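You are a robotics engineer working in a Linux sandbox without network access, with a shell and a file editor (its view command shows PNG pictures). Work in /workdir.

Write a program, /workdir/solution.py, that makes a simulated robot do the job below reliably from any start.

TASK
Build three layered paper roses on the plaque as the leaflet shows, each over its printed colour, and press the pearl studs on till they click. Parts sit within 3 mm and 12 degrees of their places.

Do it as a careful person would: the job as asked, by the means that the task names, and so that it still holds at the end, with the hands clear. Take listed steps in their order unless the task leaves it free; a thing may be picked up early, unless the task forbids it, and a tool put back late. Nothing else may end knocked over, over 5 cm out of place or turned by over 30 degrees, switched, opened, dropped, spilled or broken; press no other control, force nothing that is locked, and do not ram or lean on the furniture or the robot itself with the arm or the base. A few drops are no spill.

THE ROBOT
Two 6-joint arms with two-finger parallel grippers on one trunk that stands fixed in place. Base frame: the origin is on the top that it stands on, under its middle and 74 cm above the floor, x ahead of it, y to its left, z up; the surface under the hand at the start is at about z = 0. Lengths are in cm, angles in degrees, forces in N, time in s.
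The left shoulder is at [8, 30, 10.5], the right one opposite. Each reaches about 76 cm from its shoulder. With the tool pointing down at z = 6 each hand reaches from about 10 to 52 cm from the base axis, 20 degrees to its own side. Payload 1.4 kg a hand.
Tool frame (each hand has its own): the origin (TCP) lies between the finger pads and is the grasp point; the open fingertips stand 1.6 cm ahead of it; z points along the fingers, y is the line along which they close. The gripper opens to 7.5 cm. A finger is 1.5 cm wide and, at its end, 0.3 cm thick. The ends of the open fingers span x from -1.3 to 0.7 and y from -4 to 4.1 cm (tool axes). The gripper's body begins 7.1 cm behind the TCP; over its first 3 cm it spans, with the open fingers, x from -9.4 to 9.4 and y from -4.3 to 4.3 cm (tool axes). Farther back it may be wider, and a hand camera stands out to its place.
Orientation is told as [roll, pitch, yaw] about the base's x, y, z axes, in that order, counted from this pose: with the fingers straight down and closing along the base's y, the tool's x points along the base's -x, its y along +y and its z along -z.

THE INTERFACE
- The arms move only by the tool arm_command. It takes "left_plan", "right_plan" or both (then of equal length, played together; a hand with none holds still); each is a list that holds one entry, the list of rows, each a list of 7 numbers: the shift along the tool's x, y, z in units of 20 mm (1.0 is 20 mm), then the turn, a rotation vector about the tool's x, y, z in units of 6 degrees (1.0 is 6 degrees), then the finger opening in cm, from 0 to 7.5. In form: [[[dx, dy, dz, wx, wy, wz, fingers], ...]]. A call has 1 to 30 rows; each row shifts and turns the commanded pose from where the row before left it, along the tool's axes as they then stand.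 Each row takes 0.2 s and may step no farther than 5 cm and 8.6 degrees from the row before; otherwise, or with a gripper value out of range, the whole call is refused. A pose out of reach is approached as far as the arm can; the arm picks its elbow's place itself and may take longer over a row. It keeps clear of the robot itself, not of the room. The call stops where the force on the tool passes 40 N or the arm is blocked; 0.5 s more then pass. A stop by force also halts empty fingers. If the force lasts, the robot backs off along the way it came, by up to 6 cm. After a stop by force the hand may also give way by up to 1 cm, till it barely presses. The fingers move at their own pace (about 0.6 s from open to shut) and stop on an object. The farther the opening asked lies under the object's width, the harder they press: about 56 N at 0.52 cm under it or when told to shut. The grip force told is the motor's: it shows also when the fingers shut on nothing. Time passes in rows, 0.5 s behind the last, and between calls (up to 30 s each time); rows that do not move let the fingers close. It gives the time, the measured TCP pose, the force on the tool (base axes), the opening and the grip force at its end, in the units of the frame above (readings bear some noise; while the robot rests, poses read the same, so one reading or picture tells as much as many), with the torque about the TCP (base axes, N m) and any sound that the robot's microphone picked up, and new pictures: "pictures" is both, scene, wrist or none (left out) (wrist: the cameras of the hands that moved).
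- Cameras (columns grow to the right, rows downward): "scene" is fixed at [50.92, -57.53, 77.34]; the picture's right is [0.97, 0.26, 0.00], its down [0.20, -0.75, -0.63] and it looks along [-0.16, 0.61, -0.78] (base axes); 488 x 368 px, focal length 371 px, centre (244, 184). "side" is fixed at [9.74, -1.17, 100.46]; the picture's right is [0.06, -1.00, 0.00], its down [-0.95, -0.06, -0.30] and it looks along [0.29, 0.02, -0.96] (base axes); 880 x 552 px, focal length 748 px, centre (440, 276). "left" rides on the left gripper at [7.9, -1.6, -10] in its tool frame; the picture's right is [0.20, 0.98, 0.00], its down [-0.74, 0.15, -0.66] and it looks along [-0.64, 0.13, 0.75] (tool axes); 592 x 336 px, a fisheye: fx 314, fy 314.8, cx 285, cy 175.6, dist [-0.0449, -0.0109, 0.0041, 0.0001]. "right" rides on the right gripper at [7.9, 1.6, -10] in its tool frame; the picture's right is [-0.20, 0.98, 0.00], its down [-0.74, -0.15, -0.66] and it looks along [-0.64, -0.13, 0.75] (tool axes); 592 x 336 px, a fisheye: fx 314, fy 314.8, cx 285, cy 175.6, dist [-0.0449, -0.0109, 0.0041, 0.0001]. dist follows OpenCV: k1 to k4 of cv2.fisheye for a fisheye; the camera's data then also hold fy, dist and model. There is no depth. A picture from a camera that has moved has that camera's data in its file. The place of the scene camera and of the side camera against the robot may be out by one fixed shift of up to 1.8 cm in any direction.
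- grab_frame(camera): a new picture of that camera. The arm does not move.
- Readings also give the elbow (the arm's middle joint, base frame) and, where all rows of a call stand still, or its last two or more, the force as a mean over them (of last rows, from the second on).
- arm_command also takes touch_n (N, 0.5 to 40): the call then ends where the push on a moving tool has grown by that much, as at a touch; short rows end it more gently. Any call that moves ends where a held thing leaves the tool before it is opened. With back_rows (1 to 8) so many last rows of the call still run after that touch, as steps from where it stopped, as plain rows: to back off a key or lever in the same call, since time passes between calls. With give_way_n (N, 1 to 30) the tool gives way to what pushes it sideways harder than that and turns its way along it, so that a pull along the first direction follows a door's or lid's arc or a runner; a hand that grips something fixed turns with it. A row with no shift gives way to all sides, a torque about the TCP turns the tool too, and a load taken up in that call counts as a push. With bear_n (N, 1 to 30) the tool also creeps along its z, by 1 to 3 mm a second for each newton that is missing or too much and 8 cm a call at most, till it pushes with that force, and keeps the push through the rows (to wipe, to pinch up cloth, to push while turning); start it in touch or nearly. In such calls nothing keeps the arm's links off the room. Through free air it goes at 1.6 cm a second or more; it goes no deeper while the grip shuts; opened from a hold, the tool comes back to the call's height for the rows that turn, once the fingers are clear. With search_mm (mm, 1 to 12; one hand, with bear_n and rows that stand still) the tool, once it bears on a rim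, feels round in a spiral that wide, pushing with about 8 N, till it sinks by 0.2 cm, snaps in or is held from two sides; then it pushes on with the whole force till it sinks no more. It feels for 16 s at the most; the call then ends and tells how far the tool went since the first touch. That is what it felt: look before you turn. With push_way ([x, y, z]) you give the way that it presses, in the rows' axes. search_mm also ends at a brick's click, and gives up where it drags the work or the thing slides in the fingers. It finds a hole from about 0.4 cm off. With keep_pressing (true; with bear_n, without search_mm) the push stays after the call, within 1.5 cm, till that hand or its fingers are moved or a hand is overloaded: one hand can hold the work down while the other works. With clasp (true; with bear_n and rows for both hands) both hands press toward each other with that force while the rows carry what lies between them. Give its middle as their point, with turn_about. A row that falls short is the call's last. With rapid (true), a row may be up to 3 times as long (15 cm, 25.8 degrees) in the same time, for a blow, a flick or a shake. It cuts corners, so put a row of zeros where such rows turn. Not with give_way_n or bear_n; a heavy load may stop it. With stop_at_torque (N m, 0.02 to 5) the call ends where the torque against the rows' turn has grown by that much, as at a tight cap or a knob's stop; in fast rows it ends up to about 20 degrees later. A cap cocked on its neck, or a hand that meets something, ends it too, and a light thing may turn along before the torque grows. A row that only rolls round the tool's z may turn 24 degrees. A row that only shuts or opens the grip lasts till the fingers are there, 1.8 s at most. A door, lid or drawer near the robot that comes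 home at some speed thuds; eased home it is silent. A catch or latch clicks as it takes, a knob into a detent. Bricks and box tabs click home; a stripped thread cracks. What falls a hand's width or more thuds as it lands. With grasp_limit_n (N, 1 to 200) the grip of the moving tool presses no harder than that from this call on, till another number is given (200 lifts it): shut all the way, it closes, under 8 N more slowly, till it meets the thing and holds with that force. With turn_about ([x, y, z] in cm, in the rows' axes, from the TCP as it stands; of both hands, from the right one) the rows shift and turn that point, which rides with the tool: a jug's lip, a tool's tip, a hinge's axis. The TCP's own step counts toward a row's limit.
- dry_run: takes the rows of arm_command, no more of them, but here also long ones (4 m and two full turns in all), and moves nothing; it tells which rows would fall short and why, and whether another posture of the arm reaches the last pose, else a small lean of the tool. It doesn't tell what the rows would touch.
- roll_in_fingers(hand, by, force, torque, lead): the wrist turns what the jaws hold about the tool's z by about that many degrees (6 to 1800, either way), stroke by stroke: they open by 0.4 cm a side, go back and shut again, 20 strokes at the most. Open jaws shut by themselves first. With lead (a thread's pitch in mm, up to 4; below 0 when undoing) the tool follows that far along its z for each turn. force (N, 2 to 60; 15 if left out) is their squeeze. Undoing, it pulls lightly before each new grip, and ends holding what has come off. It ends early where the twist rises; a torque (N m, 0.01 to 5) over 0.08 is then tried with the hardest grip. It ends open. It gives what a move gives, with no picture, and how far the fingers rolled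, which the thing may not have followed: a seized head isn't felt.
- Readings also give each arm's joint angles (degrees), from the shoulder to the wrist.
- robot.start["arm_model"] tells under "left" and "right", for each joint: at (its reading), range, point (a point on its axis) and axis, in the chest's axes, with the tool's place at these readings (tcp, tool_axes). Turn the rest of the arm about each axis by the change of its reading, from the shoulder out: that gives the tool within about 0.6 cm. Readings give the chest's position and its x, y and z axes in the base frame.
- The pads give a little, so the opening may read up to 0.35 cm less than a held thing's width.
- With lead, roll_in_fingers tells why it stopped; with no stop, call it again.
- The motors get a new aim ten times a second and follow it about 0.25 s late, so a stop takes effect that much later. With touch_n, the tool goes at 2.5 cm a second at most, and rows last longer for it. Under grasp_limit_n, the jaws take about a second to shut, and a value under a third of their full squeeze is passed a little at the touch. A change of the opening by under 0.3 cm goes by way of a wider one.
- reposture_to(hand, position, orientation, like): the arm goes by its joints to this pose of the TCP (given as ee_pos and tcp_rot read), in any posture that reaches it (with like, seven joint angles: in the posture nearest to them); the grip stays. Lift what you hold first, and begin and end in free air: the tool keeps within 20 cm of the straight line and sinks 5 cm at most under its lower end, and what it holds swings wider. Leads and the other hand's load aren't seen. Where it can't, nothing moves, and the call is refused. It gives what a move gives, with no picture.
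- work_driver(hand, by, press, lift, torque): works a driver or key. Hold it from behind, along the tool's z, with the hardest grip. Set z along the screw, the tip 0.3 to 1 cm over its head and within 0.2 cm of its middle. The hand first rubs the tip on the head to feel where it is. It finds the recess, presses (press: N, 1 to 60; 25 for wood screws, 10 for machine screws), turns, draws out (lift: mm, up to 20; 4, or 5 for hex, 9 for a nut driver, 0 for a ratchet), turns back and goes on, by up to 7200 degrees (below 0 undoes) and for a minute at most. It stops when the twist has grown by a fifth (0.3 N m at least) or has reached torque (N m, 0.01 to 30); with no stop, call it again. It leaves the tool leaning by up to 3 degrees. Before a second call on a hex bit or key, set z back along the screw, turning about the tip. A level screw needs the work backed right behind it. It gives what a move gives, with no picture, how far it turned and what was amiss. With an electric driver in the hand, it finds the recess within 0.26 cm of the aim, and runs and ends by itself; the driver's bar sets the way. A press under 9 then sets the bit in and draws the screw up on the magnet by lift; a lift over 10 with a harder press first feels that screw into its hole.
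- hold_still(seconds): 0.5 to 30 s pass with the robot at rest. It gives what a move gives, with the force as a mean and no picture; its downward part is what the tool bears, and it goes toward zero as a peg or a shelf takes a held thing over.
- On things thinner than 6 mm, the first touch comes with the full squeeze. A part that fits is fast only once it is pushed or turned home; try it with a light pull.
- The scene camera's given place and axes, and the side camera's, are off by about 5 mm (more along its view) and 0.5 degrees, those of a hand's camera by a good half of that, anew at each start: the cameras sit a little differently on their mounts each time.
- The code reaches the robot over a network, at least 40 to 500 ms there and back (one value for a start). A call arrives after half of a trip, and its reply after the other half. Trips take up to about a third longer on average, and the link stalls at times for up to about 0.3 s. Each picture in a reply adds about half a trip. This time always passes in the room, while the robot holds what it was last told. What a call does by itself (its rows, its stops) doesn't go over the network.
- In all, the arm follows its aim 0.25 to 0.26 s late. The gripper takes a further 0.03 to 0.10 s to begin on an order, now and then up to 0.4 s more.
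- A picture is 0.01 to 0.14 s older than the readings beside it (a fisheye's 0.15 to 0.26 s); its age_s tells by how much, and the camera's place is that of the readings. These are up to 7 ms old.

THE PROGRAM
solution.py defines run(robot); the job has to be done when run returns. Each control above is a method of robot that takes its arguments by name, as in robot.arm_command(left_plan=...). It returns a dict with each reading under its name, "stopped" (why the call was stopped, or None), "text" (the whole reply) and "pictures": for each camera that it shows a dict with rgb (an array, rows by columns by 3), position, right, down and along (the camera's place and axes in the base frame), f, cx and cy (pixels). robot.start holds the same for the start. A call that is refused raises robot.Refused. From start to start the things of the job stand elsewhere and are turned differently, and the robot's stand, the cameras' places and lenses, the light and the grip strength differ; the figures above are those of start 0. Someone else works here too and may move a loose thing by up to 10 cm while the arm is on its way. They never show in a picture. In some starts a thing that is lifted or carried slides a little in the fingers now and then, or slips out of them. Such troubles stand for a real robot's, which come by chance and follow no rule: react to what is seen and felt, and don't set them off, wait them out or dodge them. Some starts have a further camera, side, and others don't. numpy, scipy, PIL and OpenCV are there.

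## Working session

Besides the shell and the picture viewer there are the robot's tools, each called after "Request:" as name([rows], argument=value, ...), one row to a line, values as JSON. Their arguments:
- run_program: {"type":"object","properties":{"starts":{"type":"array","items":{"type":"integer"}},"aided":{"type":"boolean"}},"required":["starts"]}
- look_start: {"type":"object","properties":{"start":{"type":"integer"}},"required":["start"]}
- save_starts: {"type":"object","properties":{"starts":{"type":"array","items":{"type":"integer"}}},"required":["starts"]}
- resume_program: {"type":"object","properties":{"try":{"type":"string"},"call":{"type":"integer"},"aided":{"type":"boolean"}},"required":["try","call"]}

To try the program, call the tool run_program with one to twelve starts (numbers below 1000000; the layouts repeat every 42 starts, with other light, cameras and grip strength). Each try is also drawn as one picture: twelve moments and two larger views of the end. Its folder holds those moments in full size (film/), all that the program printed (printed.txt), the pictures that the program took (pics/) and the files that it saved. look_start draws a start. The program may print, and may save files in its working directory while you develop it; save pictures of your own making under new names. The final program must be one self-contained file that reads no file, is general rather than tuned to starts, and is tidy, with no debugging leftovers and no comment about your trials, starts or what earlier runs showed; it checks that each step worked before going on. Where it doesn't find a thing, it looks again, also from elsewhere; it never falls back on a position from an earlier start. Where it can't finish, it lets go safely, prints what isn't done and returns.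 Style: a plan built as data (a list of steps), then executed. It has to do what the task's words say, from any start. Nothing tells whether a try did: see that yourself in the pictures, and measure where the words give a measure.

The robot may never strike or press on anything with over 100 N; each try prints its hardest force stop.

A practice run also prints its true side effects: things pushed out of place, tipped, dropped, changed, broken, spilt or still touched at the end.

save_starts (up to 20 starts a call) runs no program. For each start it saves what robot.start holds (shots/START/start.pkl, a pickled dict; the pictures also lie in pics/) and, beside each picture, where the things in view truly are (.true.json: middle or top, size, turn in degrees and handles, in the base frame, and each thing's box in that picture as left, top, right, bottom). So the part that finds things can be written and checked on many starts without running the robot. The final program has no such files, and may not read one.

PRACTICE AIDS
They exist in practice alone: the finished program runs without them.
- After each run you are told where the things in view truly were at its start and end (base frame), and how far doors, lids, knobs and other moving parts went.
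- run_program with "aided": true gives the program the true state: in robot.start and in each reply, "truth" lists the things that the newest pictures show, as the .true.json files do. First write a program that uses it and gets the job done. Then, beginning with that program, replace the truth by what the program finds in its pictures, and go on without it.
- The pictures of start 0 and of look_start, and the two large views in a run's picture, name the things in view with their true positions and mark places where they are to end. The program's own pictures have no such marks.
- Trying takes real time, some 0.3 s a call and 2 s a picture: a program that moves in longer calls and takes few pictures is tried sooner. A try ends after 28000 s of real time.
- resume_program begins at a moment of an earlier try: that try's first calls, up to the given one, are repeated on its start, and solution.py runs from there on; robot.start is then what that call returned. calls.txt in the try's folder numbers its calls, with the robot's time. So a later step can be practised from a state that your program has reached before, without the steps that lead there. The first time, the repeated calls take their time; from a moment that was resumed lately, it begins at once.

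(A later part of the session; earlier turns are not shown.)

```bash
cd /workdir && cat src/a_geom.py src/b_view.py src/c_parts.py
```

```text
"""Builds three layered paper roses on the pins of a plaque and presses the pearl studs on.

Lengths are in cm and angles in radians. A pose is a 4 x 4 matrix.
"""
import copy
import itertools
from collections import namedtuple

import cv2
import numpy as np
from scipy import ndimage
from scipy.linalg import block_diag
from scipy.optimize import least_squares
from scipy.spatial import KDTree
from scipy.spatial.transform import Rotation

DEG = np.pi / 180
X, Y, Z = np.eye(3)
TOOL_DOWN = np.diag([-1.0, 1.0, -1.0])
norm = np.linalg.norm


# ---------------------------------------------------------------- poses and cameras

def turn(vector):
    return cv2.Rodrigues(np.asarray(vector, float))[0]


def turn_vector(rotation):
    return Rotation.from_matrix(rotation[:3, :3]).as_rotvec()


def pose(rotation=None, at=(0, 0, 0)):
    result = np.eye(4)
    if rotation is not None:
        result[:3, :3] = rotation[:3, :3]
    result[:3, 3] = at
    return result


def inverse(frame):
    return pose(frame.T, -frame[:3, :3].T @ frame[:3, 3])


def carry(frame, points):
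    return np.asarray(points, float) @ frame[:3, :3].T + frame[:3, 3]


def nudged(frame, step):
    """The frame shifted and turned along its own axes."""
    return frame @ pose(turn(step[3:6]), step[:3])


def offset(frame, other):
    """The step that nudges frame onto other."""
    between = inverse(frame) @ other
    return np.r_[between[:3, 3], turn_vector(between)]


def raised(frame, height):
    return pose(at=Z * height) @ frame


def heading(frame):
    return np.arctan2(frame[1, 0] - frame[0, 1], frame[0, 0] + frame[1, 1])


def lean(frame):
    return np.arccos(np.clip(frame[2, 2], -1, 1))


def levelled(frame, height):
    return pose(turn(Z * heading(frame)), [*frame[:2, 3], height])


def scatter(shift, tilt, spin):
    """The covariance of a step, from its usual shift (one or three values), tilt and turn."""
    return np.diag(np.r_[np.broadcast_to(shift, 3), tilt, tilt, spin] ** 2)


def wrap(angle, period=2 * np.pi):
    return (angle + period / 2) % period - period / 2


def unit(vectors):
    return vectors / np.maximum(norm(vectors, axis=-1, keepdims=True), 1e-9)


class Lens:
    """Maps between pixels and directions in a camera's own frame."""

    def __init__(self, data):
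        self.focal = np.array([data["f"], data.get("fy", data["f"])])
        self.centre = np.array([data["cx"], data["cy"]])
        self.bend = np.r_[np.asarray(data["dist"])[::-1], 1] if data.get("model") == "fisheye" else None
        self.size = np.array(data["rgb"].shape[1::-1])

    def pixels(self, points):
        points = np.asarray(points, float)
        if self.bend is None:
            scale = 1 / np.maximum(points[..., 2], 1e-6)
        else:
            radius = np.maximum(norm(points[..., :2], axis=-1), 1e-9)
            angle = np.arctan2(radius, points[..., 2])
            scale = angle * np.polyval(self.bend, angle ** 2) / radius
        return self.centre + self.focal * points[..., :2] * scale[..., None]

    def rays(self, pixels):
        flat = (np.asarray(pixels, float) - self.centre) / self.focal
        radius = norm(flat, axis=-1, keepdims=True)
        angle = np.arctan(radius)
        if self.bend is not None:
            for _ in range(8):
                angle = radius / np.polyval(self.bend, angle ** 2)
        return np.concatenate([unit(flat) * np.sin(angle), np.cos(angle)], axis=-1)


def camera_pose(data):
    axes = Rotation.from_matrix(np.array([data["right"], data["down"], data["along"]]).T)
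    return pose(axes.as_matrix(), data["position"])


# ---------------------------------------------------------------- arm geometry

class Linkage:
    """One arm's geometry. Its joints are: swing, shoulder, elbow, wrist pitch, wrist roll, spin."""

    def __init__(self, model, chest):
        used = [0, 1, 3, 4, 5, 6]
        points, axes = np.array(model["point"])[used] + chest, unit(np.array(model["axis"])[used])
        self.base = points[0, :2]
        self.side = np.sign(self.base[1])
        self.signs = np.array([-self.side, 1, 1, 1, self.side, self.side])
        self.limits = np.sort(self.from_reading(np.array(model["range"]).T), axis=0)
        joints = self.from_reading(model["at"])
        self.shoulder = np.array([norm(points[1, :2] - self.base), 0, points[1, 2]])
        self.upper, self.fore = norm(points[2] - points[1]), norm(points[3] - points[2])
        self.crook = np.arccos((points[3, 2] - points[2, 2]) / self.fore) - joints[1] - joints[2]
        wrist = points[4] + axes[4] * ((points[5] - points[4]) @ axes[4])
        self.neck = norm(wrist - points[3])
        self.wrist = np.array(model["tool_axes"]) @ (wrist - model["tcp"] - chest)

    def from_reading(self, degrees):
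        return (np.asarray(degrees)[..., [0, 1, 3, 4, 5, 6]] - [0, 0, 0, 0, 90, 0]) * self.signs * DEG

    def chain(self, joints):
        """The places of shoulder, elbow and wrist pitch joint, the wrist's frame and the tool's."""
        swing, shoulder, elbow, pitch, roll, spin = joints
        plane = pose(turn(Z * swing), [*self.base, 0])
        middle = self.shoulder + turn(Y * shoulder) @ Z * self.upper
        end = middle + turn(Y * (shoulder + elbow + self.crook)) @ Z * self.fore
        pitched = turn(Y * (shoulder + elbow + pitch - np.pi))
        wrist = plane @ pose(pitched, end - pitched @ Z * self.neck)
        tool = wrist @ pose(turn(X * roll) @ turn(Z * spin) @ TOOL_DOWN) @ pose(at=-self.wrist)
        return carry(plane, [self.shoulder, middle, end]), wrist, tool

    def tool(self, joints):
        return self.chain(joints)[2]

    def jacobian(self, joints):
        """The tool's shift and turn, in base axes, for each joint's turn."""
        places, wrist, tool = self.chain(joints)
        axes = np.array([Z, *[wrist[:3, 1]] * 3, wrist[:3, 0], -tool[:3, 2]])
        points = np.array([[*self.base, 0], *places, wrist[:3, 3], wrist[:3, 3]])
        return np.r_[np.cross(axes, tool[:3, 3] - points).T, axes.T]

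    def solve(self, tool):
        """The joints for a tool pose, limits aside, or None where the arm is too short."""
        wrist = carry(tool, self.wrist) - [*self.base, 0]
        swing = np.arctan2(wrist[1], wrist[0])
        rest = turn(-Z * swing) @ tool[:3, :3] @ TOOL_DOWN
        pitched = np.arctan2(rest[0, 2], rest[2, 2])
        roll, spin = -np.arcsin(np.clip(rest[1, 2], -1, 1)), np.arctan2(rest[1, 0], rest[1, 1])
        out = norm(wrist[:2]) + self.neck * np.sin(pitched) - self.shoulder[0]
        up = wrist[2] + self.neck * np.cos(pitched) - self.shoulder[2]
        cosine = (out ** 2 + up ** 2 - self.upper ** 2 - self.fore ** 2) / (2 * self.upper * self.fore)
        if abs(cosine) > 1:
            return None
        bent = np.arccos(cosine)
        shoulder = np.arctan2(out, up) - np.arctan2(self.fore * np.sin(bent), self.upper + self.fore * cosine)
        elbow = bent - self.crook
        return np.array([swing, shoulder, elbow, pitched + np.pi - shoulder - elbow, roll, spin])

    def room(self, joints):
        """How far the joints are from their nearest limit."""
        return min((joints - self.limits[0]).min(), (self.limits[1] - joints).min())


# ---------------------------------------------------------------- pictures and edges

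# One finger's outline in the tool frame, with y counted from its pad.
FINGER_EDGES = [((0.637, 2.375, -5.11), (0.627, 0.754, -1.2), 12),
                ((0.627, 0.754, -1.2), (0.614, 0.245, 1.69), 8),
                ((0.54, 0.14, 1.59), (0.54, 0.04, 1.59), 2),
                ((-0.636, -0.055, 1.351), (-5.474, 0.261, -3.943), 12)]
FINGER_SOLIDS = [[(0.6, 0, 1.62), (0.6, 0.27, 1.62), (-0.5, 0, 1.6), (-0.5, 0.27, 1.6),
                  (0.63, 0, -1.2), (0.63, 0.76, -1.2), (-3, 0.05, -1.2), (-3, 0.76, -1.2)],
                 [(0.63, 0, -1.2), (0.63, 0.76, -1.2), (-3, 0.05, -1.2), (0.64, 2.45, -5.1),
                  (0.7, 2.7, -6.5), (0.7, 0.2, -7.5), (0.7, 2.7, -8.5), (-8.4, 0.35, -7.2)]]
FINGERTIP = 1.6
TIP = Z * FINGERTIP
STEP = 0.25


class View:
    """A picture with its lens, its place (frame) and the pixels that the hand leaves free."""

    def __init__(self, data):
        self.rgb = np.asarray(data["rgb"], np.float32)
        self.lens = Lens(data)
        self.frame, self.plaque = camera_pose(data), None
        self.free = cv2.erode((self.rgb.max(2) > 4).astype(np.uint8), np.ones((7, 7)),
                              borderType=cv2.BORDER_CONSTANT, borderValue=0)

    def hide(self, points, margin=2):
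        """Takes the outline of these points (camera frame) out of the free pixels."""
        hull = cv2.convexHull(np.round(self.lens.pixels(points)).astype(np.int32))
        cv2.fillConvexPoly(self.free, hull, 0)
        cv2.polylines(self.free, [hull], True, 0, 2 * margin + 1)

    def hide_fingers(self, mount, opening):
        for side in (-1, 1):
            for solid in FINGER_SOLIDS:
                self.hide(carry(inverse(mount), (solid + Y * opening / 2) * [1, side, 1]))
        rail = [(x, y, z) for x, z in ((0.7, -6.3), (0.7, -9), (-6, -9)) for y in np.linspace(-6.5, 6.5, 9)]
        self.hide(carry(inverse(mount), rail))

    def hide_arm(self, base, places):
        """Hides an arm's links, given by the places of its joints."""
        line = np.concatenate([np.linspace(*pair, 9) for pair in zip([[*base, 3], *places], places)])
        ball = 4.6 * unit(np.array(list(itertools.product((-1, 0, 1), repeat=3))))
        for middle in carry(inverse(self.frame), line):
            if middle[2] > 2 and norm(middle) > 6:
                self.hide(middle + ball)

    def sample(self, pixels, image=None):
        image = self.rgb if image is None else image
        grid = np.asarray(pixels, np.float32)
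        if not grid.size:
            return np.zeros(grid.shape[:-1] + image.shape[2:], image.dtype)
        found = cv2.remap(image, grid.reshape(len(grid), -1, 2), None, cv2.INTER_LINEAR)
        return found.reshape(grid.shape[:-1] + image.shape[2:])

    def shows(self, pixels):
        return self.sample(np.round(pixels), self.free) > 0

    def pixels(self, points):
        return self.lens.pixels(carry(inverse(self.frame), points))

    def on_level(self, pixels, height):
        rays = self.lens.rays(pixels) @ self.frame[:3, :3].T
        return self.frame[:3, 3] + rays * (height - self.frame[2, 3]) / np.minimum(rays[..., 2:], -1e-3)

    def search(self, pixels, normals, reach, strength):
        """Looks along each normal for the peak of strength(colours); gives its offset and if it is one."""
        steps = np.arange(-reach - 4, reach + 4 + STEP / 2, STEP)
        grid = pixels[:, None] + normals[:, None] * steps[:, None]
        score = strength(self.sample(grid))
        peak = (score >= np.roll(score, 1, 1)) & (score >= np.roll(score, -1, 1)) & (score > 1)
        peak &= (np.roll(score, 1, 1) > 0) & (np.roll(score, -1, 1) > 0) & (abs(steps) <= reach) & self.shows(grid)
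        best = np.clip((peak * score / (1 + (steps / reach) ** 2)).argmax(1), 1, len(steps) - 2)
        rows = np.arange(len(pixels))
        before, at, after = (score[rows, best + k] for k in (-1, 0, 1))
        fine = 0.5 * (before - after) / np.minimum(before - 2 * at + after, -1e-9)
        return steps[best] + STEP * np.clip(fine, -1, 1), peak[rows, best]


def slope(colours, blur=0.75):
    return ndimage.gaussian_filter1d(colours, blur / STEP, axis=1, order=1) / STEP


def beside(colours, pixels):
    """The colours so many pixels farther along the normal."""
    return np.roll(colours, -round(pixels / STEP), axis=1)


def robust_fit(misfit, start, scale, prior, rounds=4):
    """Gauss-Newton with outlier weights on misfit(x), none on prior(x); gives x and its information."""
    x = np.array(start, float)
    for _ in range(rounds):
        soft, firm = misfit(x), prior(x)
        both = np.r_[soft, firm]
        jacobian = np.array([(np.r_[misfit(x + d), prior(x + d)] - both) / 1e-5 for d in np.eye(len(x)) * 1e-5]).T
        weight = np.r_[1 / (scale ** 2 + soft ** 2), np.ones(len(firm))]
        information = jacobian.T @ (jacobian * weight[:, None])
        x -= np.linalg.solve(information, jacobian.T @ (weight * both))
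    return x, information


def edge_normals(lens, points, tangents):
    pixels = lens.pixels(points)
    along = unit(lens.pixels(points + 0.01 * tangents) - pixels)
    return pixels, np.c_[along[:, 1], -along[:, 0]]


def find_mount(given, views):
    """The hand camera's true pose in the tool frame, from the fingers' outline at several openings."""
    def dark_to_light(colours):
        grey = colours.mean(2)
        return slope(grey) / 6 * (beside(grey, -2) < 95)

    def outline(opening):
        points, tangents = [], []
        for side in (-1, 1):
            for start, end, count in FINGER_EDGES[:4 if opening > 3.5 else 3]:
                start, end = (np.array([start, end]) + Y * opening / 2) * [1, side, 1]
                points += list(start + np.linspace(0.12, 0.88, count)[:, None] * (end - start))
                tangents += [side * (start - end)] * count
        return np.array(points), np.array(tangents)

    def refine(step, reaches):
        for reach in reaches:
            back, matches = inverse(nudged(given, step)), []
            for view in views:
                points, tangents = outline(view.width)
                pixels, normals = edge_normals(lens, carry(back, points), tangents @ back[:3, :3].T)
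                shift, found = view.search(pixels, normals, reach, dark_to_light)
                matches.append(np.c_[points, pixels + normals * shift[:, None], normals][found])
            matches = np.concatenate(matches)

            def misfit(x):
                pixels = lens.pixels(carry(inverse(nudged(given, x)), matches[:, :3]))
                return ((pixels - matches[:, 3:5]) * matches[:, 5:]).sum(1)

            step, _ = robust_fit(misfit, step, max(0.5, reach / 5), lambda x: x / np.repeat([0.3, 0.4 * DEG], 3))
        return (abs(misfit(step)) < 0.6).sum(), step

    lens = views[0].lens
    guesses = [np.zeros(6)] + [np.r_[axis * sign * 0.6, 0, 0, 0] for axis in (X, Y, Z) for sign in (-1, 1)]
    fits = [refine(guess, (24, 12, 6, 3, 2)) for guess in guesses]
    return nudged(given, max(fits, key=lambda fit: fit[0])[1])


def white_balance(views):
    """The gains that give the green table top its usual colour."""
    colours = np.concatenate([cv2.blur(view.rgb, (5, 5))[view.free > 0][::7] for view in views])
    ratios = (colours / colours[:, 1:2].clip(1))[(colours[:, 1] > 70) & (colours.max(1) < 235)]
    table = ratios[abs(ratios[:, 0] + ratios[:, 2] - 1.72) < 0.12]
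    return (np.array([0.86, 1, 0.86]) / np.median(table, axis=0)).astype(np.float32)


# ---------------------------------------------------------------- the parts

# Hue, hue spread and least saturation of each paper colour.
TINTS = {"pink": (338, 24, 0.2), "yellow": (44, 17, 0.36), "purple": (270, 24, 0.2), "green": (112, 30, 0.25)}
HUB_RADIUS, HUB_HEIGHT, HOLE_RADIUS = 0.75, 0.45, 0.16


def tinted(colours, tint):
    """Which of these colours are the paper of this tint."""
    hue, strength, value = np.moveaxis(cv2.cvtColor(colours.astype(np.float32), cv2.COLOR_RGB2HSV), -1, 0)
    if tint == "pearl":
        warm = colours[..., 0] > 0.96 * colours[..., 2]
        return warm & (abs(greenness(colours) - 0.022) < 0.062) & (strength < 0.18) & (value > 45)
    middle, spread, least = TINTS[tint]
    return (abs(wrap(hue - middle, 360)) < spread) & (strength > least) & (strength * value > 11)


def greenness(colours):
    return 1 - (colours[..., 0] + colours[..., 2] + 2) / (2 * colours[..., 1] + 2)


def saturation(colours):
    return 1 - colours.min(-1) / np.maximum(colours.max(-1), 1)


def ring(radius, height, count=24):
    angles = np.linspace(0, 2 * np.pi, count, endpoint=False)
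    return np.c_[radius * np.cos(angles), radius * np.sin(angles), np.full(count, height)]


class Shape:
    """A part's outline as convex pieces. Its frame lies under the hub, with x along one lobe."""

    def __init__(self, lobes, edge):
        self.lobes, self.edge = lobes, np.array(edge)
        self.radius, self.height = self.edge[:, 0].max(), self.edge[:, -1].max()
        self.period = 2 * np.pi / (lobes or 36)
        if lobes:
            lobe = np.r_[self.edge, self.edge[:0:-1] * [1, -1, 1]]
            pieces = [lobe @ turn(Z * 2 * np.pi * k / lobes) for k in range(lobes)] + [ring(HUB_RADIUS, HUB_HEIGHT)]
        else:
            pieces = [np.concatenate([ring(*level) for level in edge])]
        self.corners = np.concatenate(pieces)
        self.pieces = np.split(np.arange(len(self.corners)), np.cumsum([len(piece) for piece in pieces])[:-1])

    def hulls(self, pixels):
        return [piece[cv2.convexHull(pixels[piece].astype(np.float32), returnPoints=False)[:, 0]]
                for piece in self.pieces]

    def draw(self, canvas, pixels):
        for hull in self.hulls(pixels):
            cv2.fillConvexPoly(canvas, np.round(pixels[hull] * 8).astype(np.int32), 1, shift=3)
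        return canvas

    def outline(self, pixels):
        """Points on the silhouette, as weights of the corners, with their outward normals."""
        weights, normals, picks = [], [], np.eye(len(pixels))
        for hull in self.hulls(pixels):
            following = np.roll(hull, -1)
            sides = pixels[following] - pixels[hull]
            run = np.r_[0, np.cumsum(norm(sides, axis=1))]
            share, side = np.modf(np.interp(np.arange(0, run[-1] - 0.1, 2), run, np.arange(len(run))))
            side = side.astype(int)
            weights += list(picks[hull[side]] * (1 - share[:, None]) + picks[following[side]] * share[:, None])
            normals += list(unit(sides[side, ::-1] * [1, -1]))
        weights, normals = np.reshape(weights, (-1, len(pixels))), np.reshape(normals, (-1, 2))
        corner = pixels.min(0) - 5
        covered = self.draw(np.zeros((2 * np.ptp(pixels, axis=0)[::-1] + 20).astype(int), np.uint8),
                            2 * (pixels - corner))
        outer = np.ones(len(weights), bool)
        for distance in (1.2, 2.5):
            probe = np.round(2 * (weights @ pixels + distance * normals - corner)).astype(int)
            outer &= covered[probe[:, 1], probe[:, 0]] == 0
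        return weights[outer], normals[outer]


# Half the edge of one lobe from its tip inward; for the stud, radius and height along its side.
SHAPES = {
    "leaf": Shape(2, [(3.63, 0, 0.73), (3.3, 0.4, 0.67), (2.94, 0.74, 0.62), (2.55, 1.02, 0.57), (2.16, 1.19, 0.53),
                      (1.73, 1.24, 0.48), (1.29, 1.12, 0.46), (0.86, 0.82, 0.44), (0.48, 0.36, 0.45)]),
    "large": Shape(5, [(2.83, 0, 1.63), (2.79, 0.46, 1.62), (2.72, 0.88, 1.54), (2.55, 1.29, 1.37), (2.25, 1.5, 1.14),
                       (1.89, 1.5, 0.92), (1.46, 1.32, 0.74), (1.0, 0.85, 0.59), (0.55, 0.4, 0.44)]),
    "medium": Shape(5, [(2.17, 0, 1.53), (2.14, 0.35, 1.51), (2.09, 0.67, 1.44), (1.98, 0.99, 1.28),
                        (1.75, 1.15, 1.05), (1.43, 1.18, 0.79), (0.83, 0.8, 0.48), (0.4, 0.5, 0.4)]),
    "small": Shape(5, [(1.56, 0, 1.24), (1.55, 0.23, 1.23), (1.52, 0.45, 1.17), (1.45, 0.66, 1.05),
                       (1.3, 0.8, 0.87), (1.08, 0.83, 0.66), (0.68, 0.64, 0.44), (0.4, 0.5, 0.4)]),
    "stud": Shape(0, [(0.5, 0), (0.7, 0.25), (0.7, 1.03), (0.57, 1.25), (0.32, 1.47)]),
}


def find_hole(view, frame):
    """The pixel of the hole's middle in a part at this pose in the camera frame, or None."""
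    steps = np.linspace(-0.45, 0.45, 37)
    spots = np.dstack([*np.meshgrid(steps, steps), np.full((37, 37), HUB_HEIGHT)])
    pixels = view.lens.pixels(carry(frame, spots))
    if not view.shows(pixels).all():
        return None
    colours, disc = view.sample(pixels), norm(spots[..., :2], axis=2) < 0.45
    paper = np.median(colours[disc], axis=0)
    chroma = paper - paper.mean()
    gone = np.clip(1 - colours @ chroma / max(chroma @ chroma, 1), 0, 1) * disc
    labels, count = ndimage.label(gone > 0.5)
    if not count:
        return None
    hole = labels == np.bincount(labels[labels > 0]).argmax()
    size = np.sqrt(hole.sum() / np.pi) * (steps[1] - steps[0]) / HOLE_RADIUS
    middle = spots[hole].mean(0)
    if not 0.65 < size < 1.3 or norm(spots[hole] - middle, axis=1).max() > 1.35 * size * HOLE_RADIUS:
        return None
    return view.lens.pixels(carry(frame, middle))


def hole_shift(view, frame):
    """How far the plainest spot on the hub of a part (camera frame) lies from where its hole should be."""
    steps = np.linspace(-0.9, 0.9, 37)
    spots = np.dstack([*np.meshgrid(steps, steps), np.full((37, 37), HUB_HEIGHT)])
    colours, radius = view.sample(view.lens.pixels(carry(frame, spots))), norm(spots[..., :2], axis=2)
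    odd = norm(colours - ndimage.median_filter(colours, (15, 15, 1)), axis=2) / colours.mean()
    spot = ndimage.gaussian_filter(np.sqrt(odd), 2) - ndimage.gaussian_filter(np.sqrt(odd), 5)
    return radius.flat[np.argmax(spot * (radius < 0.65) * (1 - radius / 2))]


def rim_support(view, shape, frame):
    """How well a picture's edges follow the rim of a part (camera frame), and its turn from that pose."""
    light = np.log(cv2.GaussianBlur(view.rgb, (0, 0), 0.8) + 10)
    slopes = [np.gradient(light, axis=axis) for axis in (1, 0)]
    shifts = np.array(list(itertools.product(np.arange(-3, 3.1, 0.75), repeat=2)))
    scores = []
    for angle in np.arange(-shape.period / 2, shape.period / 2, 2 * DEG) if shape.lobes else [0]:
        pixels = view.lens.pixels(carry(frame @ pose(turn(Z * angle)), shape.corners))
        weights, normals = shape.outline(pixels)
        shown = view.shows(weights @ pixels)
        grid = (weights @ pixels)[shown, None] + shifts
        across = sum(view.sample(grid, image) * normals[shown, k, None, None] for k, image in enumerate(slopes))
        scores.append((np.tanh(norm(across, axis=2) / 0.06).sum(0).max() / max(shown.sum(), len(shown) / 2), angle))
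    return max(scores)


def match_outline(view, shape, tint, frame, reach):
    """Corner weights, found pixels and normals of the silhouette, and how many of its points are in view."""
    def paper_to_other(colours):
        inside, outside = beside(colours, -2), beside(colours, 2)
        if tint != "pearl":
            return norm(slope(colours), axis=2) / 2.5 * (tinted(inside, tint) & ~tinted(outside, tint))
        change = norm(slope(colours / colours.mean(2, keepdims=True).clip(1), 1), axis=2) / 0.012
        grey = (saturation(inside) < 0.45) & (saturation(outside) > saturation(inside) - 0.06)
        return np.hypot(change, slope(colours.mean(2)) / 5) * grey

    pixels = view.lens.pixels(carry(frame, shape.corners))
    weights, normals = shape.outline(np.clip(pixels, -200, 800))
    shift, found = view.search(weights @ pixels, normals, reach, paper_to_other)
    edges = weights @ pixels + normals * shift[:, None]
    return weights[found], edges[found], normals[found], view.shows(weights @ pixels).sum()


def fit_part(view, kind, tint, expected, spread, reaches):
    """Fits a part's pose in the camera frame to its silhouette and its hole.

    spread is the covariance of a step from the expected pose. A seventh unknown lets the silhouette swell, as
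    blur makes it. Gives the pose, its new spread and the share of the visible outline that was found.
    """
    shape, step = SHAPES[kind], np.zeros(7)
    stiffness = np.linalg.inv(np.linalg.cholesky(block_diag(spread, 0.5 ** 2)))
    for reach in reaches:
        weights, edges, normals, visible = match_outline(view, shape, tint, nudged(expected, step), reach)
        points = weights @ shape.corners
        hole = find_hole(view, nudged(expected, step)) if shape.lobes and reach < 4 else None
        if hole is not None:
            points, edges = np.r_[points, [Z * HUB_HEIGHT] * 16], np.r_[edges, [hole] * 16]
            normals = np.r_[normals, np.tile(np.eye(2), (8, 1))]
        outer = np.arange(len(points)) < len(weights)

        def misfit(x):
            return ((view.lens.pixels(carry(nudged(expected, x), points)) - edges) * normals).sum(1) + x[6] * outer

        step, information = robust_fit(misfit, step, max(0.7, reach / 4), lambda x: stiffness @ x, 3)
    share = (abs(misfit(step)[outer]) < 1).sum() / max(visible, 12)
    return nudged(expected, step), np.linalg.inv(information)[:6, :6], share


def patches(view, tint, least=20):
    """The pixels of each connected patch of this tint."""
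    mask = tinted(cv2.GaussianBlur(view.rgb, (0, 0), 0.9), tint).astype(np.uint8) & view.free
    count, labels, stats, _ = cv2.connectedComponentsWithStats(cv2.morphologyEx(mask, cv2.MORPH_OPEN, np.ones((3, 3))))
    return [np.argwhere(labels == k)[:, ::-1] for k in range(1, count) if least <= stats[k, 4] < 30000]
```

```bash
cd /workdir && cat src/d_plaque.py src/e_arm.py
```

```text
# ---------------------------------------------------------------- the plaque

# The plaque's frame lies in the middle of its top face, x along it and the writing toward -y.
PLAQUE_HALF = np.array([12.5, 6.5])
PLAQUE_TOP = 1.6
BORDER_HALF = np.array([11.27, 5.28])
PINS = {"pink": (-7.8, -0.4), "yellow": (0.0, 1.8), "purple": (7.8, -0.4)}
PIN_HEIGHT = 2.45
PRINTED_ROSE = np.array([2.08, 2.04, 1.91, 1.89, 2.04, 2.07, 2.00, 1.95, 1.90, 1.99, 2.09, 2.04,
                         1.96, 1.92, 2.01, 2.11, 2.04, 2.00, 1.97, 2.00, 2.04, 2.10, 2.02, 1.87,
                         2.01, 2.07, 2.03, 2.00, 1.97, 1.97, 2.00, 2.08, 2.06, 1.91, 1.94, 1.99])
PRINT = Shape(0, [(PRINTED_ROSE.max(), 0), (0.2, PIN_HEIGHT)])

# From the leaflet: how each layer is turned on the plaque, in degrees.
LEAF_TURNS = {"pink": 55, "yellow": 10, "purple": -55}
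PETAL_TURNS = {"large": 36, "medium": 0, "small": 36, "stud": 0}


def seat(kind, colour):
    """A part's final pose on the plaque."""
    degrees = LEAF_TURNS[colour] if kind == "leaf" else PETAL_TURNS[kind]
    return pose(turn(Z * degrees * DEG), [*PINS[colour], HUB_HEIGHT * list(SHAPES).index(kind)])


def on_tip(kind, colour):
    """That pose, lifted to the tip of the pin."""
    return pose(seat(kind, colour), [*PINS[colour], PIN_HEIGHT])


def tint_of(kind, colour):
    return {"leaf": "green", "stud": "pearl"}.get(kind, colour)


def border_points():
    points, tangents = [], []
    for along, count in ((0, 44), (1, 20)):
        for side in (-1, 1):
            line = np.zeros((count, 3))
            line[:, along] = np.linspace(-1, 1, count) * (BORDER_HALF[along] - 0.5)
            line[:, 1 - along] = side * BORDER_HALF[1 - along]
            points += list(line)
            tangents += [np.eye(3)[along]] * count
    return np.array(points), np.array(tangents)


def rose_points(colour):
    rim = ring(PRINTED_ROSE, 0, len(PRINTED_ROSE))
    return rim + [*PINS[colour], 0], unit(np.roll(rim, 1, 0) - np.roll(rim, -1, 0))


def gold_line(colours):
    smooth = ndimage.gaussian_filter1d(colours, 0.6 / STEP, axis=1)
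    left, right = beside(smooth, -3.5), beside(smooth, 3.5)
    paper = (left + right) / 2 + 1
    dip = 1 - smooth / paper
    plain = (saturation(left) < 0.25) & (saturation(right) < 0.25) & (abs(left - right).sum(2) < 0.15 * paper.sum(2))
    return dip[..., 2] / 0.06 * plain * (dip[..., 2] - dip[..., 0] > 0.02)


def ink_to_paper(colours):
    inside, outside = beside(colours, -2.5), beside(colours, 3)
    fits = (saturation(inside) > 0.22) & (saturation(outside) < 0.2) & (outside.sum(2) > inside.sum(2))
    return -slope(saturation(colours)) / 0.03 * fits


def fit_plaque(view, plaque, spread, bare, reaches):
    """Fits the plaque's pose in the camera frame to its border line and its bare printed roses.

    spread is the covariance of a step from the expected pose. Gives the pose, its new spread and the matches.
    """
    features = [(*border_points(), gold_line)] + [(*rose_points(colour), ink_to_paper) for colour in bare]
    step, stiffness = np.zeros(6), np.linalg.inv(np.linalg.cholesky(spread))
    for reach in reaches:
        frame, matches = nudged(plaque, step), []
        for points, tangents, strength in features:
            pixels, normals = edge_normals(view.lens, carry(frame, points), tangents @ frame[:3, :3].T)
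            shift, found = view.search(pixels, normals, reach, strength)
            matches.append(np.c_[points, pixels + normals * shift[:, None], normals][found])
        matches = np.concatenate(matches)

        def misfit(x):
            pixels = view.lens.pixels(carry(nudged(plaque, x), matches[:, :3]))
            return ((pixels - matches[:, 3:5]) * matches[:, 5:]).sum(1)

        step, information = robust_fit(misfit, step, max(0.7, reach / 5), lambda x: stiffness @ x)
    return nudged(plaque, step), np.linalg.inv(information), matches[abs(misfit(step)) < 1]


def spot_plaque(view, heights):
    """Rough poses of the plaque, from pairs of roses, printed or this high, that lie as far apart as its pins."""
    roses = []
    for colour in PINS:
        level = PLAQUE_TOP + heights[colour]
        for patch in patches(view, colour):
            rim = view.on_level(cv2.convexHull(patch.astype(np.int32))[:, 0], level)[:, :2].astype(np.float32)
            middle, radius = cv2.minEnclosingCircle(rim)
            around = view.pixels(ring(radius + 1.0, level) + [*middle, 0])[None]
            paper = tinted(view.sample(around), "pearl")[view.shows(around)]
            if 0.9 < radius < 4.5 and len(paper) and paper.mean() > 0.3:
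                roses.append((colour, np.array(middle)))
    guesses = []
    for (first, here), (second, there) in itertools.combinations(roses, 2):
        seen, printed = there - here, np.subtract(PINS[second], PINS[first])
        if first != second and 0.8 < norm(seen) / norm(printed) < 1.25:
            turned = turn(Z * (np.arctan2(*seen[::-1]) - np.arctan2(*printed[::-1])))
            eye = view.frame[:3, 3]
            pin = eye + (np.r_[here, PLAQUE_TOP] - eye) * norm(printed) / norm(seen)
            guesses.append(pose(turned, pin - turned @ [*PINS[first], 0]))
    return guesses


def find_plaque(view, guesses, bare, spread, reaches):
    """The best fit from these rough poses: the pose in the camera frame and its spread, or None."""
    best, most = None, 0
    for guess in guesses:
        seen, left, matches = fit_plaque(view, inverse(view.frame) @ guess, spread, bare, reaches)
        on_border = (abs(matches[:, :2]) == BORDER_HALF).any(1).sum()
        visible = view.shows(view.lens.pixels(carry(seen, border_points()[0]))).sum()
        if on_border > max(14, 0.55 * visible) and len(matches) > most:
            best, most = (seen, left), len(matches)
    return best


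def calibrate(arms, sightings):
    """Sets each arm's errors from (arm, joints, plaque in camera, spread); gives the plaque's pose."""
    def plaque_at(x):
        return pose(turn(Z * x[2]), [x[0], x[1], PLAQUE_TOP])

    def misfit(x):
        errors = dict(zip(arms, x[3:].reshape(len(arms), -1)))
        rows = [(error - USUAL_ERROR) / ERROR_SPREAD for error in errors.values()]
        rows += [(arm.tool_at(arm.first_joints, error) - arm.linkage.tool(arm.first_joints))[:3, 3] / [0.3, 0.3, 0.15]
                 for arm, error in errors.items()]
        for (arm, joints, seen, _), weight in zip(sightings, weights):
            row = weight @ offset(seen, inverse(arm.tool_at(joints, errors[arm]) @ arm.mount) @ plaque_at(x))
            rows.append(row / (1 + row @ row / 16) ** 0.25)
        return np.concatenate(rows)

    play = np.diag(np.repeat([0.07, 0.15 * DEG], 3) ** 2)
    weights = [np.linalg.inv(np.linalg.cholesky(sighting[3] + play)) for sighting in sightings]
    arm, joints, seen, _ = sightings[0]
    first = arm.tool_at(joints) @ arm.mount @ seen
    fit = least_squares(misfit, np.r_[first[:2, 3], heading(first), np.ravel([arm.error for arm in arms])]).x
    for arm, error in zip(arms, fit[3:].reshape(len(arms), -1)):
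        arm.error = error
    return plaque_at(fit)


# ---------------------------------------------------------------- moving an arm

# How far each joint's command must lead before the joint slides, backward and forward.
FRICTION_LAG = np.array([[0.5, 1.5, 1.1, 1.35, 1.2, 0.9], [0.5, 1.4, 0.75, 1.35, 1.2, 0.9]]) * DEG
GIVE = 0.12  # the share of a command that a joint follows before it slides
ROW_STEP = np.radians([8, 4, 4, 7, 8, 8])  # faster, the arm swings on after a move
WIDE_OPEN = 7.5

# Axes and the joints that serve them in fine moves. The swing is left out, since it has play.
SIDEWAYS, UPRIGHT, ANY_WAY = ([0, 1], [3, 4]), ([2], [1]), ([0, 1, 2], [1, 3, 4])

# How an arm differs from its readings, as usual value and spread: the shift and turn of its base,
# those of its hand, six joint offsets, the sag of shoulder, elbow and wrist, and two wrist scale errors.
USUAL_ERROR, ERROR_SPREAD = np.concatenate([
    [(0, 1.0), (0, 0.5), (0, 0.3)], np.radians([(0, 0.15), (-1, 0.3), (0, 0.1)]),
    [(0, 0.1), (0, 0.1), (-0.1, 0.2)], np.radians([(0, 0.4), (0, 0.4), (0, 0.4)]),
    np.radians([(0, 0.7), (0, 0.7), (0, 0.6), (0, 2.5), (0, 2), (0, 2)]),
    np.radians([(0.3, 0.3), (0.2, 0.3), (0.4, 0.4), (0, 3), (0, 0.5)])]).T


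def joint_errors(joints, error):
    sag = error[18:21] * np.sin(np.cumsum(joints[1:4]))
    return error[12:18] + [0, sag[0], sag[1], sag[2] + error[21] * (joints[3] - 1.2) ** 2 / 2, error[22] * joints[4], 0]


class Trouble(Exception):
    """A step didn't come off."""


class PlaqueMoved(Trouble):
    """The plaque isn't where it was last seen."""


class Dropped(Trouble):
    """A part has fallen near a place."""

    def __init__(self, text, place):
        super().__init__(text)
        self.place = place * [1, 1, 0]


class Hopeless(Exception):
    """Trying a step again is of no use."""


class Arm:
    """Drives one arm by its joints and knows how its readings differ from the truth."""

    def __init__(self, robot, name):
        self.robot, self.name, self.partner = robot, name, None
        self.linkage = Linkage(robot.start["arm_model"][name], Z * 10.5)
        self.error = USUAL_ERROR
        self.lag, self.bias = FRICTION_LAG.copy(), 0
        self.balance = np.ones(3, np.float32)
        self.sounds, self.load, self.held = "", None, None
        self.note(robot.start)
        self.aim, self.first_joints, self.opening = self.joints, self.joints, WIDE_OPEN
        self.mount = inverse(self.read) @ camera_pose(robot.start["pictures"][name])

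    def note(self, reply):
        self.reply = reply
        self.sounds += str(reply.get("heard", ""))
        turned = Rotation.from_euler("xyz", reply[f"{self.name}_tcp_rot"], degrees=True).as_matrix()
        self.read = pose(turned @ TOOL_DOWN, reply[f"{self.name}_ee_pos"])
        self.joints = self.linkage.solve(self.read)
        if self.joints is None:
            self.joints = self.linkage.from_reading(reply[f"{self.name}_joint angles"])
        self.width = reply[f"{self.name}_grip_width"]

    def tool_at(self, joints, error=None):
        """The tool's true pose at these joint readings."""
        error = self.error if error is None else error
        return nudged(self.footing(error) @ self.linkage.tool(joints + joint_errors(joints, error)), error[6:12])

    def footing(self, error):
        base = pose(at=[*self.linkage.base, 0])
        return nudged(base, error[:6]) @ inverse(base)

    @property
    def tool(self):
        return self.tool_at(self.joints)

    def load_points(self):
        """Points on the held part, in the tool frame."""
        return carry(self.held, self.load.shape.corners) if self.load else np.zeros((0, 3))

    def solve(self, tool, room=3 * DEG):
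        """The joint readings that truly put the tool there, or None."""
        hand = nudged(np.eye(4), self.error[6:12])
        true = self.linkage.solve(inverse(self.footing(self.error)) @ tool @ inverse(hand))
        plain = self.linkage.solve(tool)
        if true is None or plain is None:
            return None
        joints = true - joint_errors(true - joint_errors(true, self.error), self.error)
        return joints if min(self.linkage.room(joints), self.linkage.room(plain) - DEG) > room else None

    def approach(self, tool, most=18 * DEG):
        """Joints that put the fingertips there, with the hand leaning out no more than spares the elbow; or None."""
        tip = carry(tool, TIP)
        axis = np.cross(unit(np.r_[tip[:2] - self.linkage.base, 0]), Z)
        joints = None
        for angle in np.arange(0, most, DEG):
            nearly, joints = joints, self.solve(pose(turn(axis * angle), tip) @ pose(at=-tip) @ tool)
            if joints is not None and (nearly is not None or joints[2] > 28 * DEG):
                break
        return joints

    def snap(self):
        """A raw picture, with the readings that belong to it."""
        view = View(self.robot.grab_frame(camera=self.name)["pictures"][self.name])
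        view.arm, view.joints, view.width, view.partner_joints = self, self.joints, self.width, self.partner.joints
        return view

    def develop(self, view):
        """Gives a raw picture its true place and colours, and hides the robot in it."""
        view.frame = self.tool_at(view.joints) @ self.mount
        view.rgb *= self.balance
        view.hide_fingers(self.mount, view.width)
        view.hide_arm(self.linkage.base, self.linkage.chain(view.joints)[0][:2])
        places, _, tool = self.partner.linkage.chain(view.partner_joints)
        view.hide_arm(self.partner.linkage.base, [*places, carry(tool, -3 * Z)])
        return view

    def look(self):
        return self.develop(self.snap())

    def rows(self, path):
        """The rows of a plan that leads the command along this path of joints."""
        tools = [self.linkage.tool(joints) for joints in path]
        steps = [offset(*pair) / np.repeat([2, 6 * DEG], 3) for pair in zip(tools, tools[1:])]
        return np.c_[np.reshape(steps, (-1, 6)), np.full(len(steps), self.opening)]

    def can_follow(self, goals):
        if any(goal is None for goal in goals):
            return False
        path = [self.aim, *np.concatenate([np.linspace(*pair, 6)[1:] for pair in zip([self.aim] + goals, goals)])]
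        try:
            return "fall short" not in self.robot.dry_run(**{f"{self.name}_plan": [self.rows(path).tolist()]})["text"]
        except self.robot.Refused:
            return False

    def command(self, aims, opening=None, rest=2, **options):
        """Leads the joints' command through these aims and lets it rest for some rows; tells if it got there."""
        self.opening = self.opening if opening is None else min(opening, WIDE_OPEN)
        rows = []
        for aim in aims:
            aim = np.clip(aim, self.linkage.limits[0] + 0.5 * DEG, self.linkage.limits[1] - 0.5 * DEG)
            count, excess = (abs(aim - self.aim) / ROW_STEP).max() / 2 + 0.01, 2
            while excess > 1:
                count = int(np.ceil(count * excess))
                leg = self.rows(np.linspace(self.aim, aim, count + 1))
                excess = max(norm(leg[:, :3], axis=1).max() / 2, norm(leg[:, 3:6], axis=1).max() / 1.33)
            rows += leg.tolist()
            self.aim = aim
        rows += [[0.0] * 6 + [float(self.opening)]] * rest
        for first in range(0, len(rows), 30):
            self.note(self.robot.arm_command(**{f"{self.name}_plan": [rows[first:first + 30]]}, **options))
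            stopped = self.reply["stopped"]
            if stopped or "out of reach" in self.reply["text"]:
                self.take_stock()
                if stopped and "left the tool" in stopped:
                    self.lose_load()
                if stopped:
                    raise Trouble(f"the {self.name} arm {stopped}")
                return False
        return True

    def lose_load(self):
        self.load = None
        raise Dropped("it slipped out of the fingers", carry(self.tool, TIP))

    def relax(self):
        """Takes back the command's lead, so that no joint creeps on or pushes."""
        slack = self.joints + self.bias
        self.command([slack + 0.2 * np.clip(self.aim - slack, -self.lag[0], self.lag[1])])

    def take_stock(self):
        """Sets the commanded pose to where the hand is."""
        self.aim, self.bias = self.joints, 0
        at, turned, like = (list(self.reply[f"{self.name}_{key}"]) for key in ("ee_pos", "tcp_rot", "joint angles"))
        try:
            self.note(self.robot.reposture_to(hand=self.name, position=at, orientation=turned, like=like))
        except self.robot.Refused:
            pass

    def lead(self, aim, joints, goal):
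        """The command that takes joints to the goal in spite of their friction."""
        way = np.sign(goal - joints)
        slack = np.where(way > 0, self.lag[1], self.lag[0]) - way * (aim - self.bias - joints)
        distance = abs(goal - joints)
        return aim + way * np.clip(distance + slack, 0.7 * distance, distance / GIVE)

    def move(self, *goals, **options):
        """Takes the joints through these goals; tells if they got there."""
        if any(goal is None for goal in goals):
            raise Trouble(f"the {self.name} arm doesn't reach there")
        aims, aim, before, joints = [], self.aim, self.joints, self.joints
        for goal in goals:
            aim, before, joints = self.lead(aim, joints, goal), joints, goal
            aims += [aim - 0.9 * (goal - before), aim] if abs(goal - before).max() > DEG else [aim]
        arrived = self.command(aims, **options)
        if arrived:
            self.learn(self.joints - before, np.sign(joints - before))
        return arrived

    def learn(self, moved, way):
        """Learns the joints' lag from a move. What friction can't explain is a bias of the command in this posture."""
        index = (way > 0).astype(int), np.arange(6)
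        excess = way * (self.aim - self.bias - self.joints) - self.lag[index]
        friction = np.clip(excess, -0.5 * DEG, 0.5 * DEG)
        self.lag[index] += 0.3 * friction * (way * moved > 0.6 * DEG) * (self.joints[2] > 40 * DEG)
        self.lag = np.clip(self.lag, 0.4 * FRICTION_LAG, 1.6 * FRICTION_LAG)
        self.bias = self.bias + 0.7 * way * (excess - friction) * (way * moved > 1.5 * DEG)

    def jacobian(self, point):
        """The shift of this point of the tool, and the tool's turn, for each joint's turn."""
        jacobian = self.linkage.jacobian(self.joints + joint_errors(self.joints, self.error))
        jacobian[:3] += np.cross(jacobian[3:].T, self.tool[:3, :3] @ point).T
        return jacobian

    def settle(self, tool, across, upright, point, tries):
        """Creeps, with the least motion, till a point of the tool is within these distances of its place."""
        weights = np.array([1, 1, 0.6, 1.2, 1.2, 1.2])
        for attempt in range(tries + 1):
            miss = np.r_[carry(tool, point) - carry(self.tool, point), turn_vector(tool @ inverse(self.tool))]
            there = norm(miss[:2]) < across and abs(miss[2]) < upright
            if there or attempt == tries:
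                return there
            system = np.r_[self.jacobian(point) * weights[:, None], 4 * np.eye(6)]
            self.move(self.joints + np.linalg.lstsq(system, np.r_[miss * weights, np.zeros(6)], rcond=None)[0])

    def creep(self, point, goal, means, within, tries=8, under=0):
        """Brings a point of the tool to its goal, or up to so far under it, along some axes and by as many joints."""
        axes, joints = means
        for attempt in range(tries + 1):
            miss = goal - carry(self.tool, point)
            miss = (miss - Z * np.clip(miss[2], 0, under))[axes]
            if norm(miss) < within or attempt == tries:
                return norm(miss) < within
            step = np.zeros(6)
            step[joints] = np.linalg.solve(self.jacobian(point)[np.ix_(axes, joints)], miss)
            self.move(self.joints + step)
```

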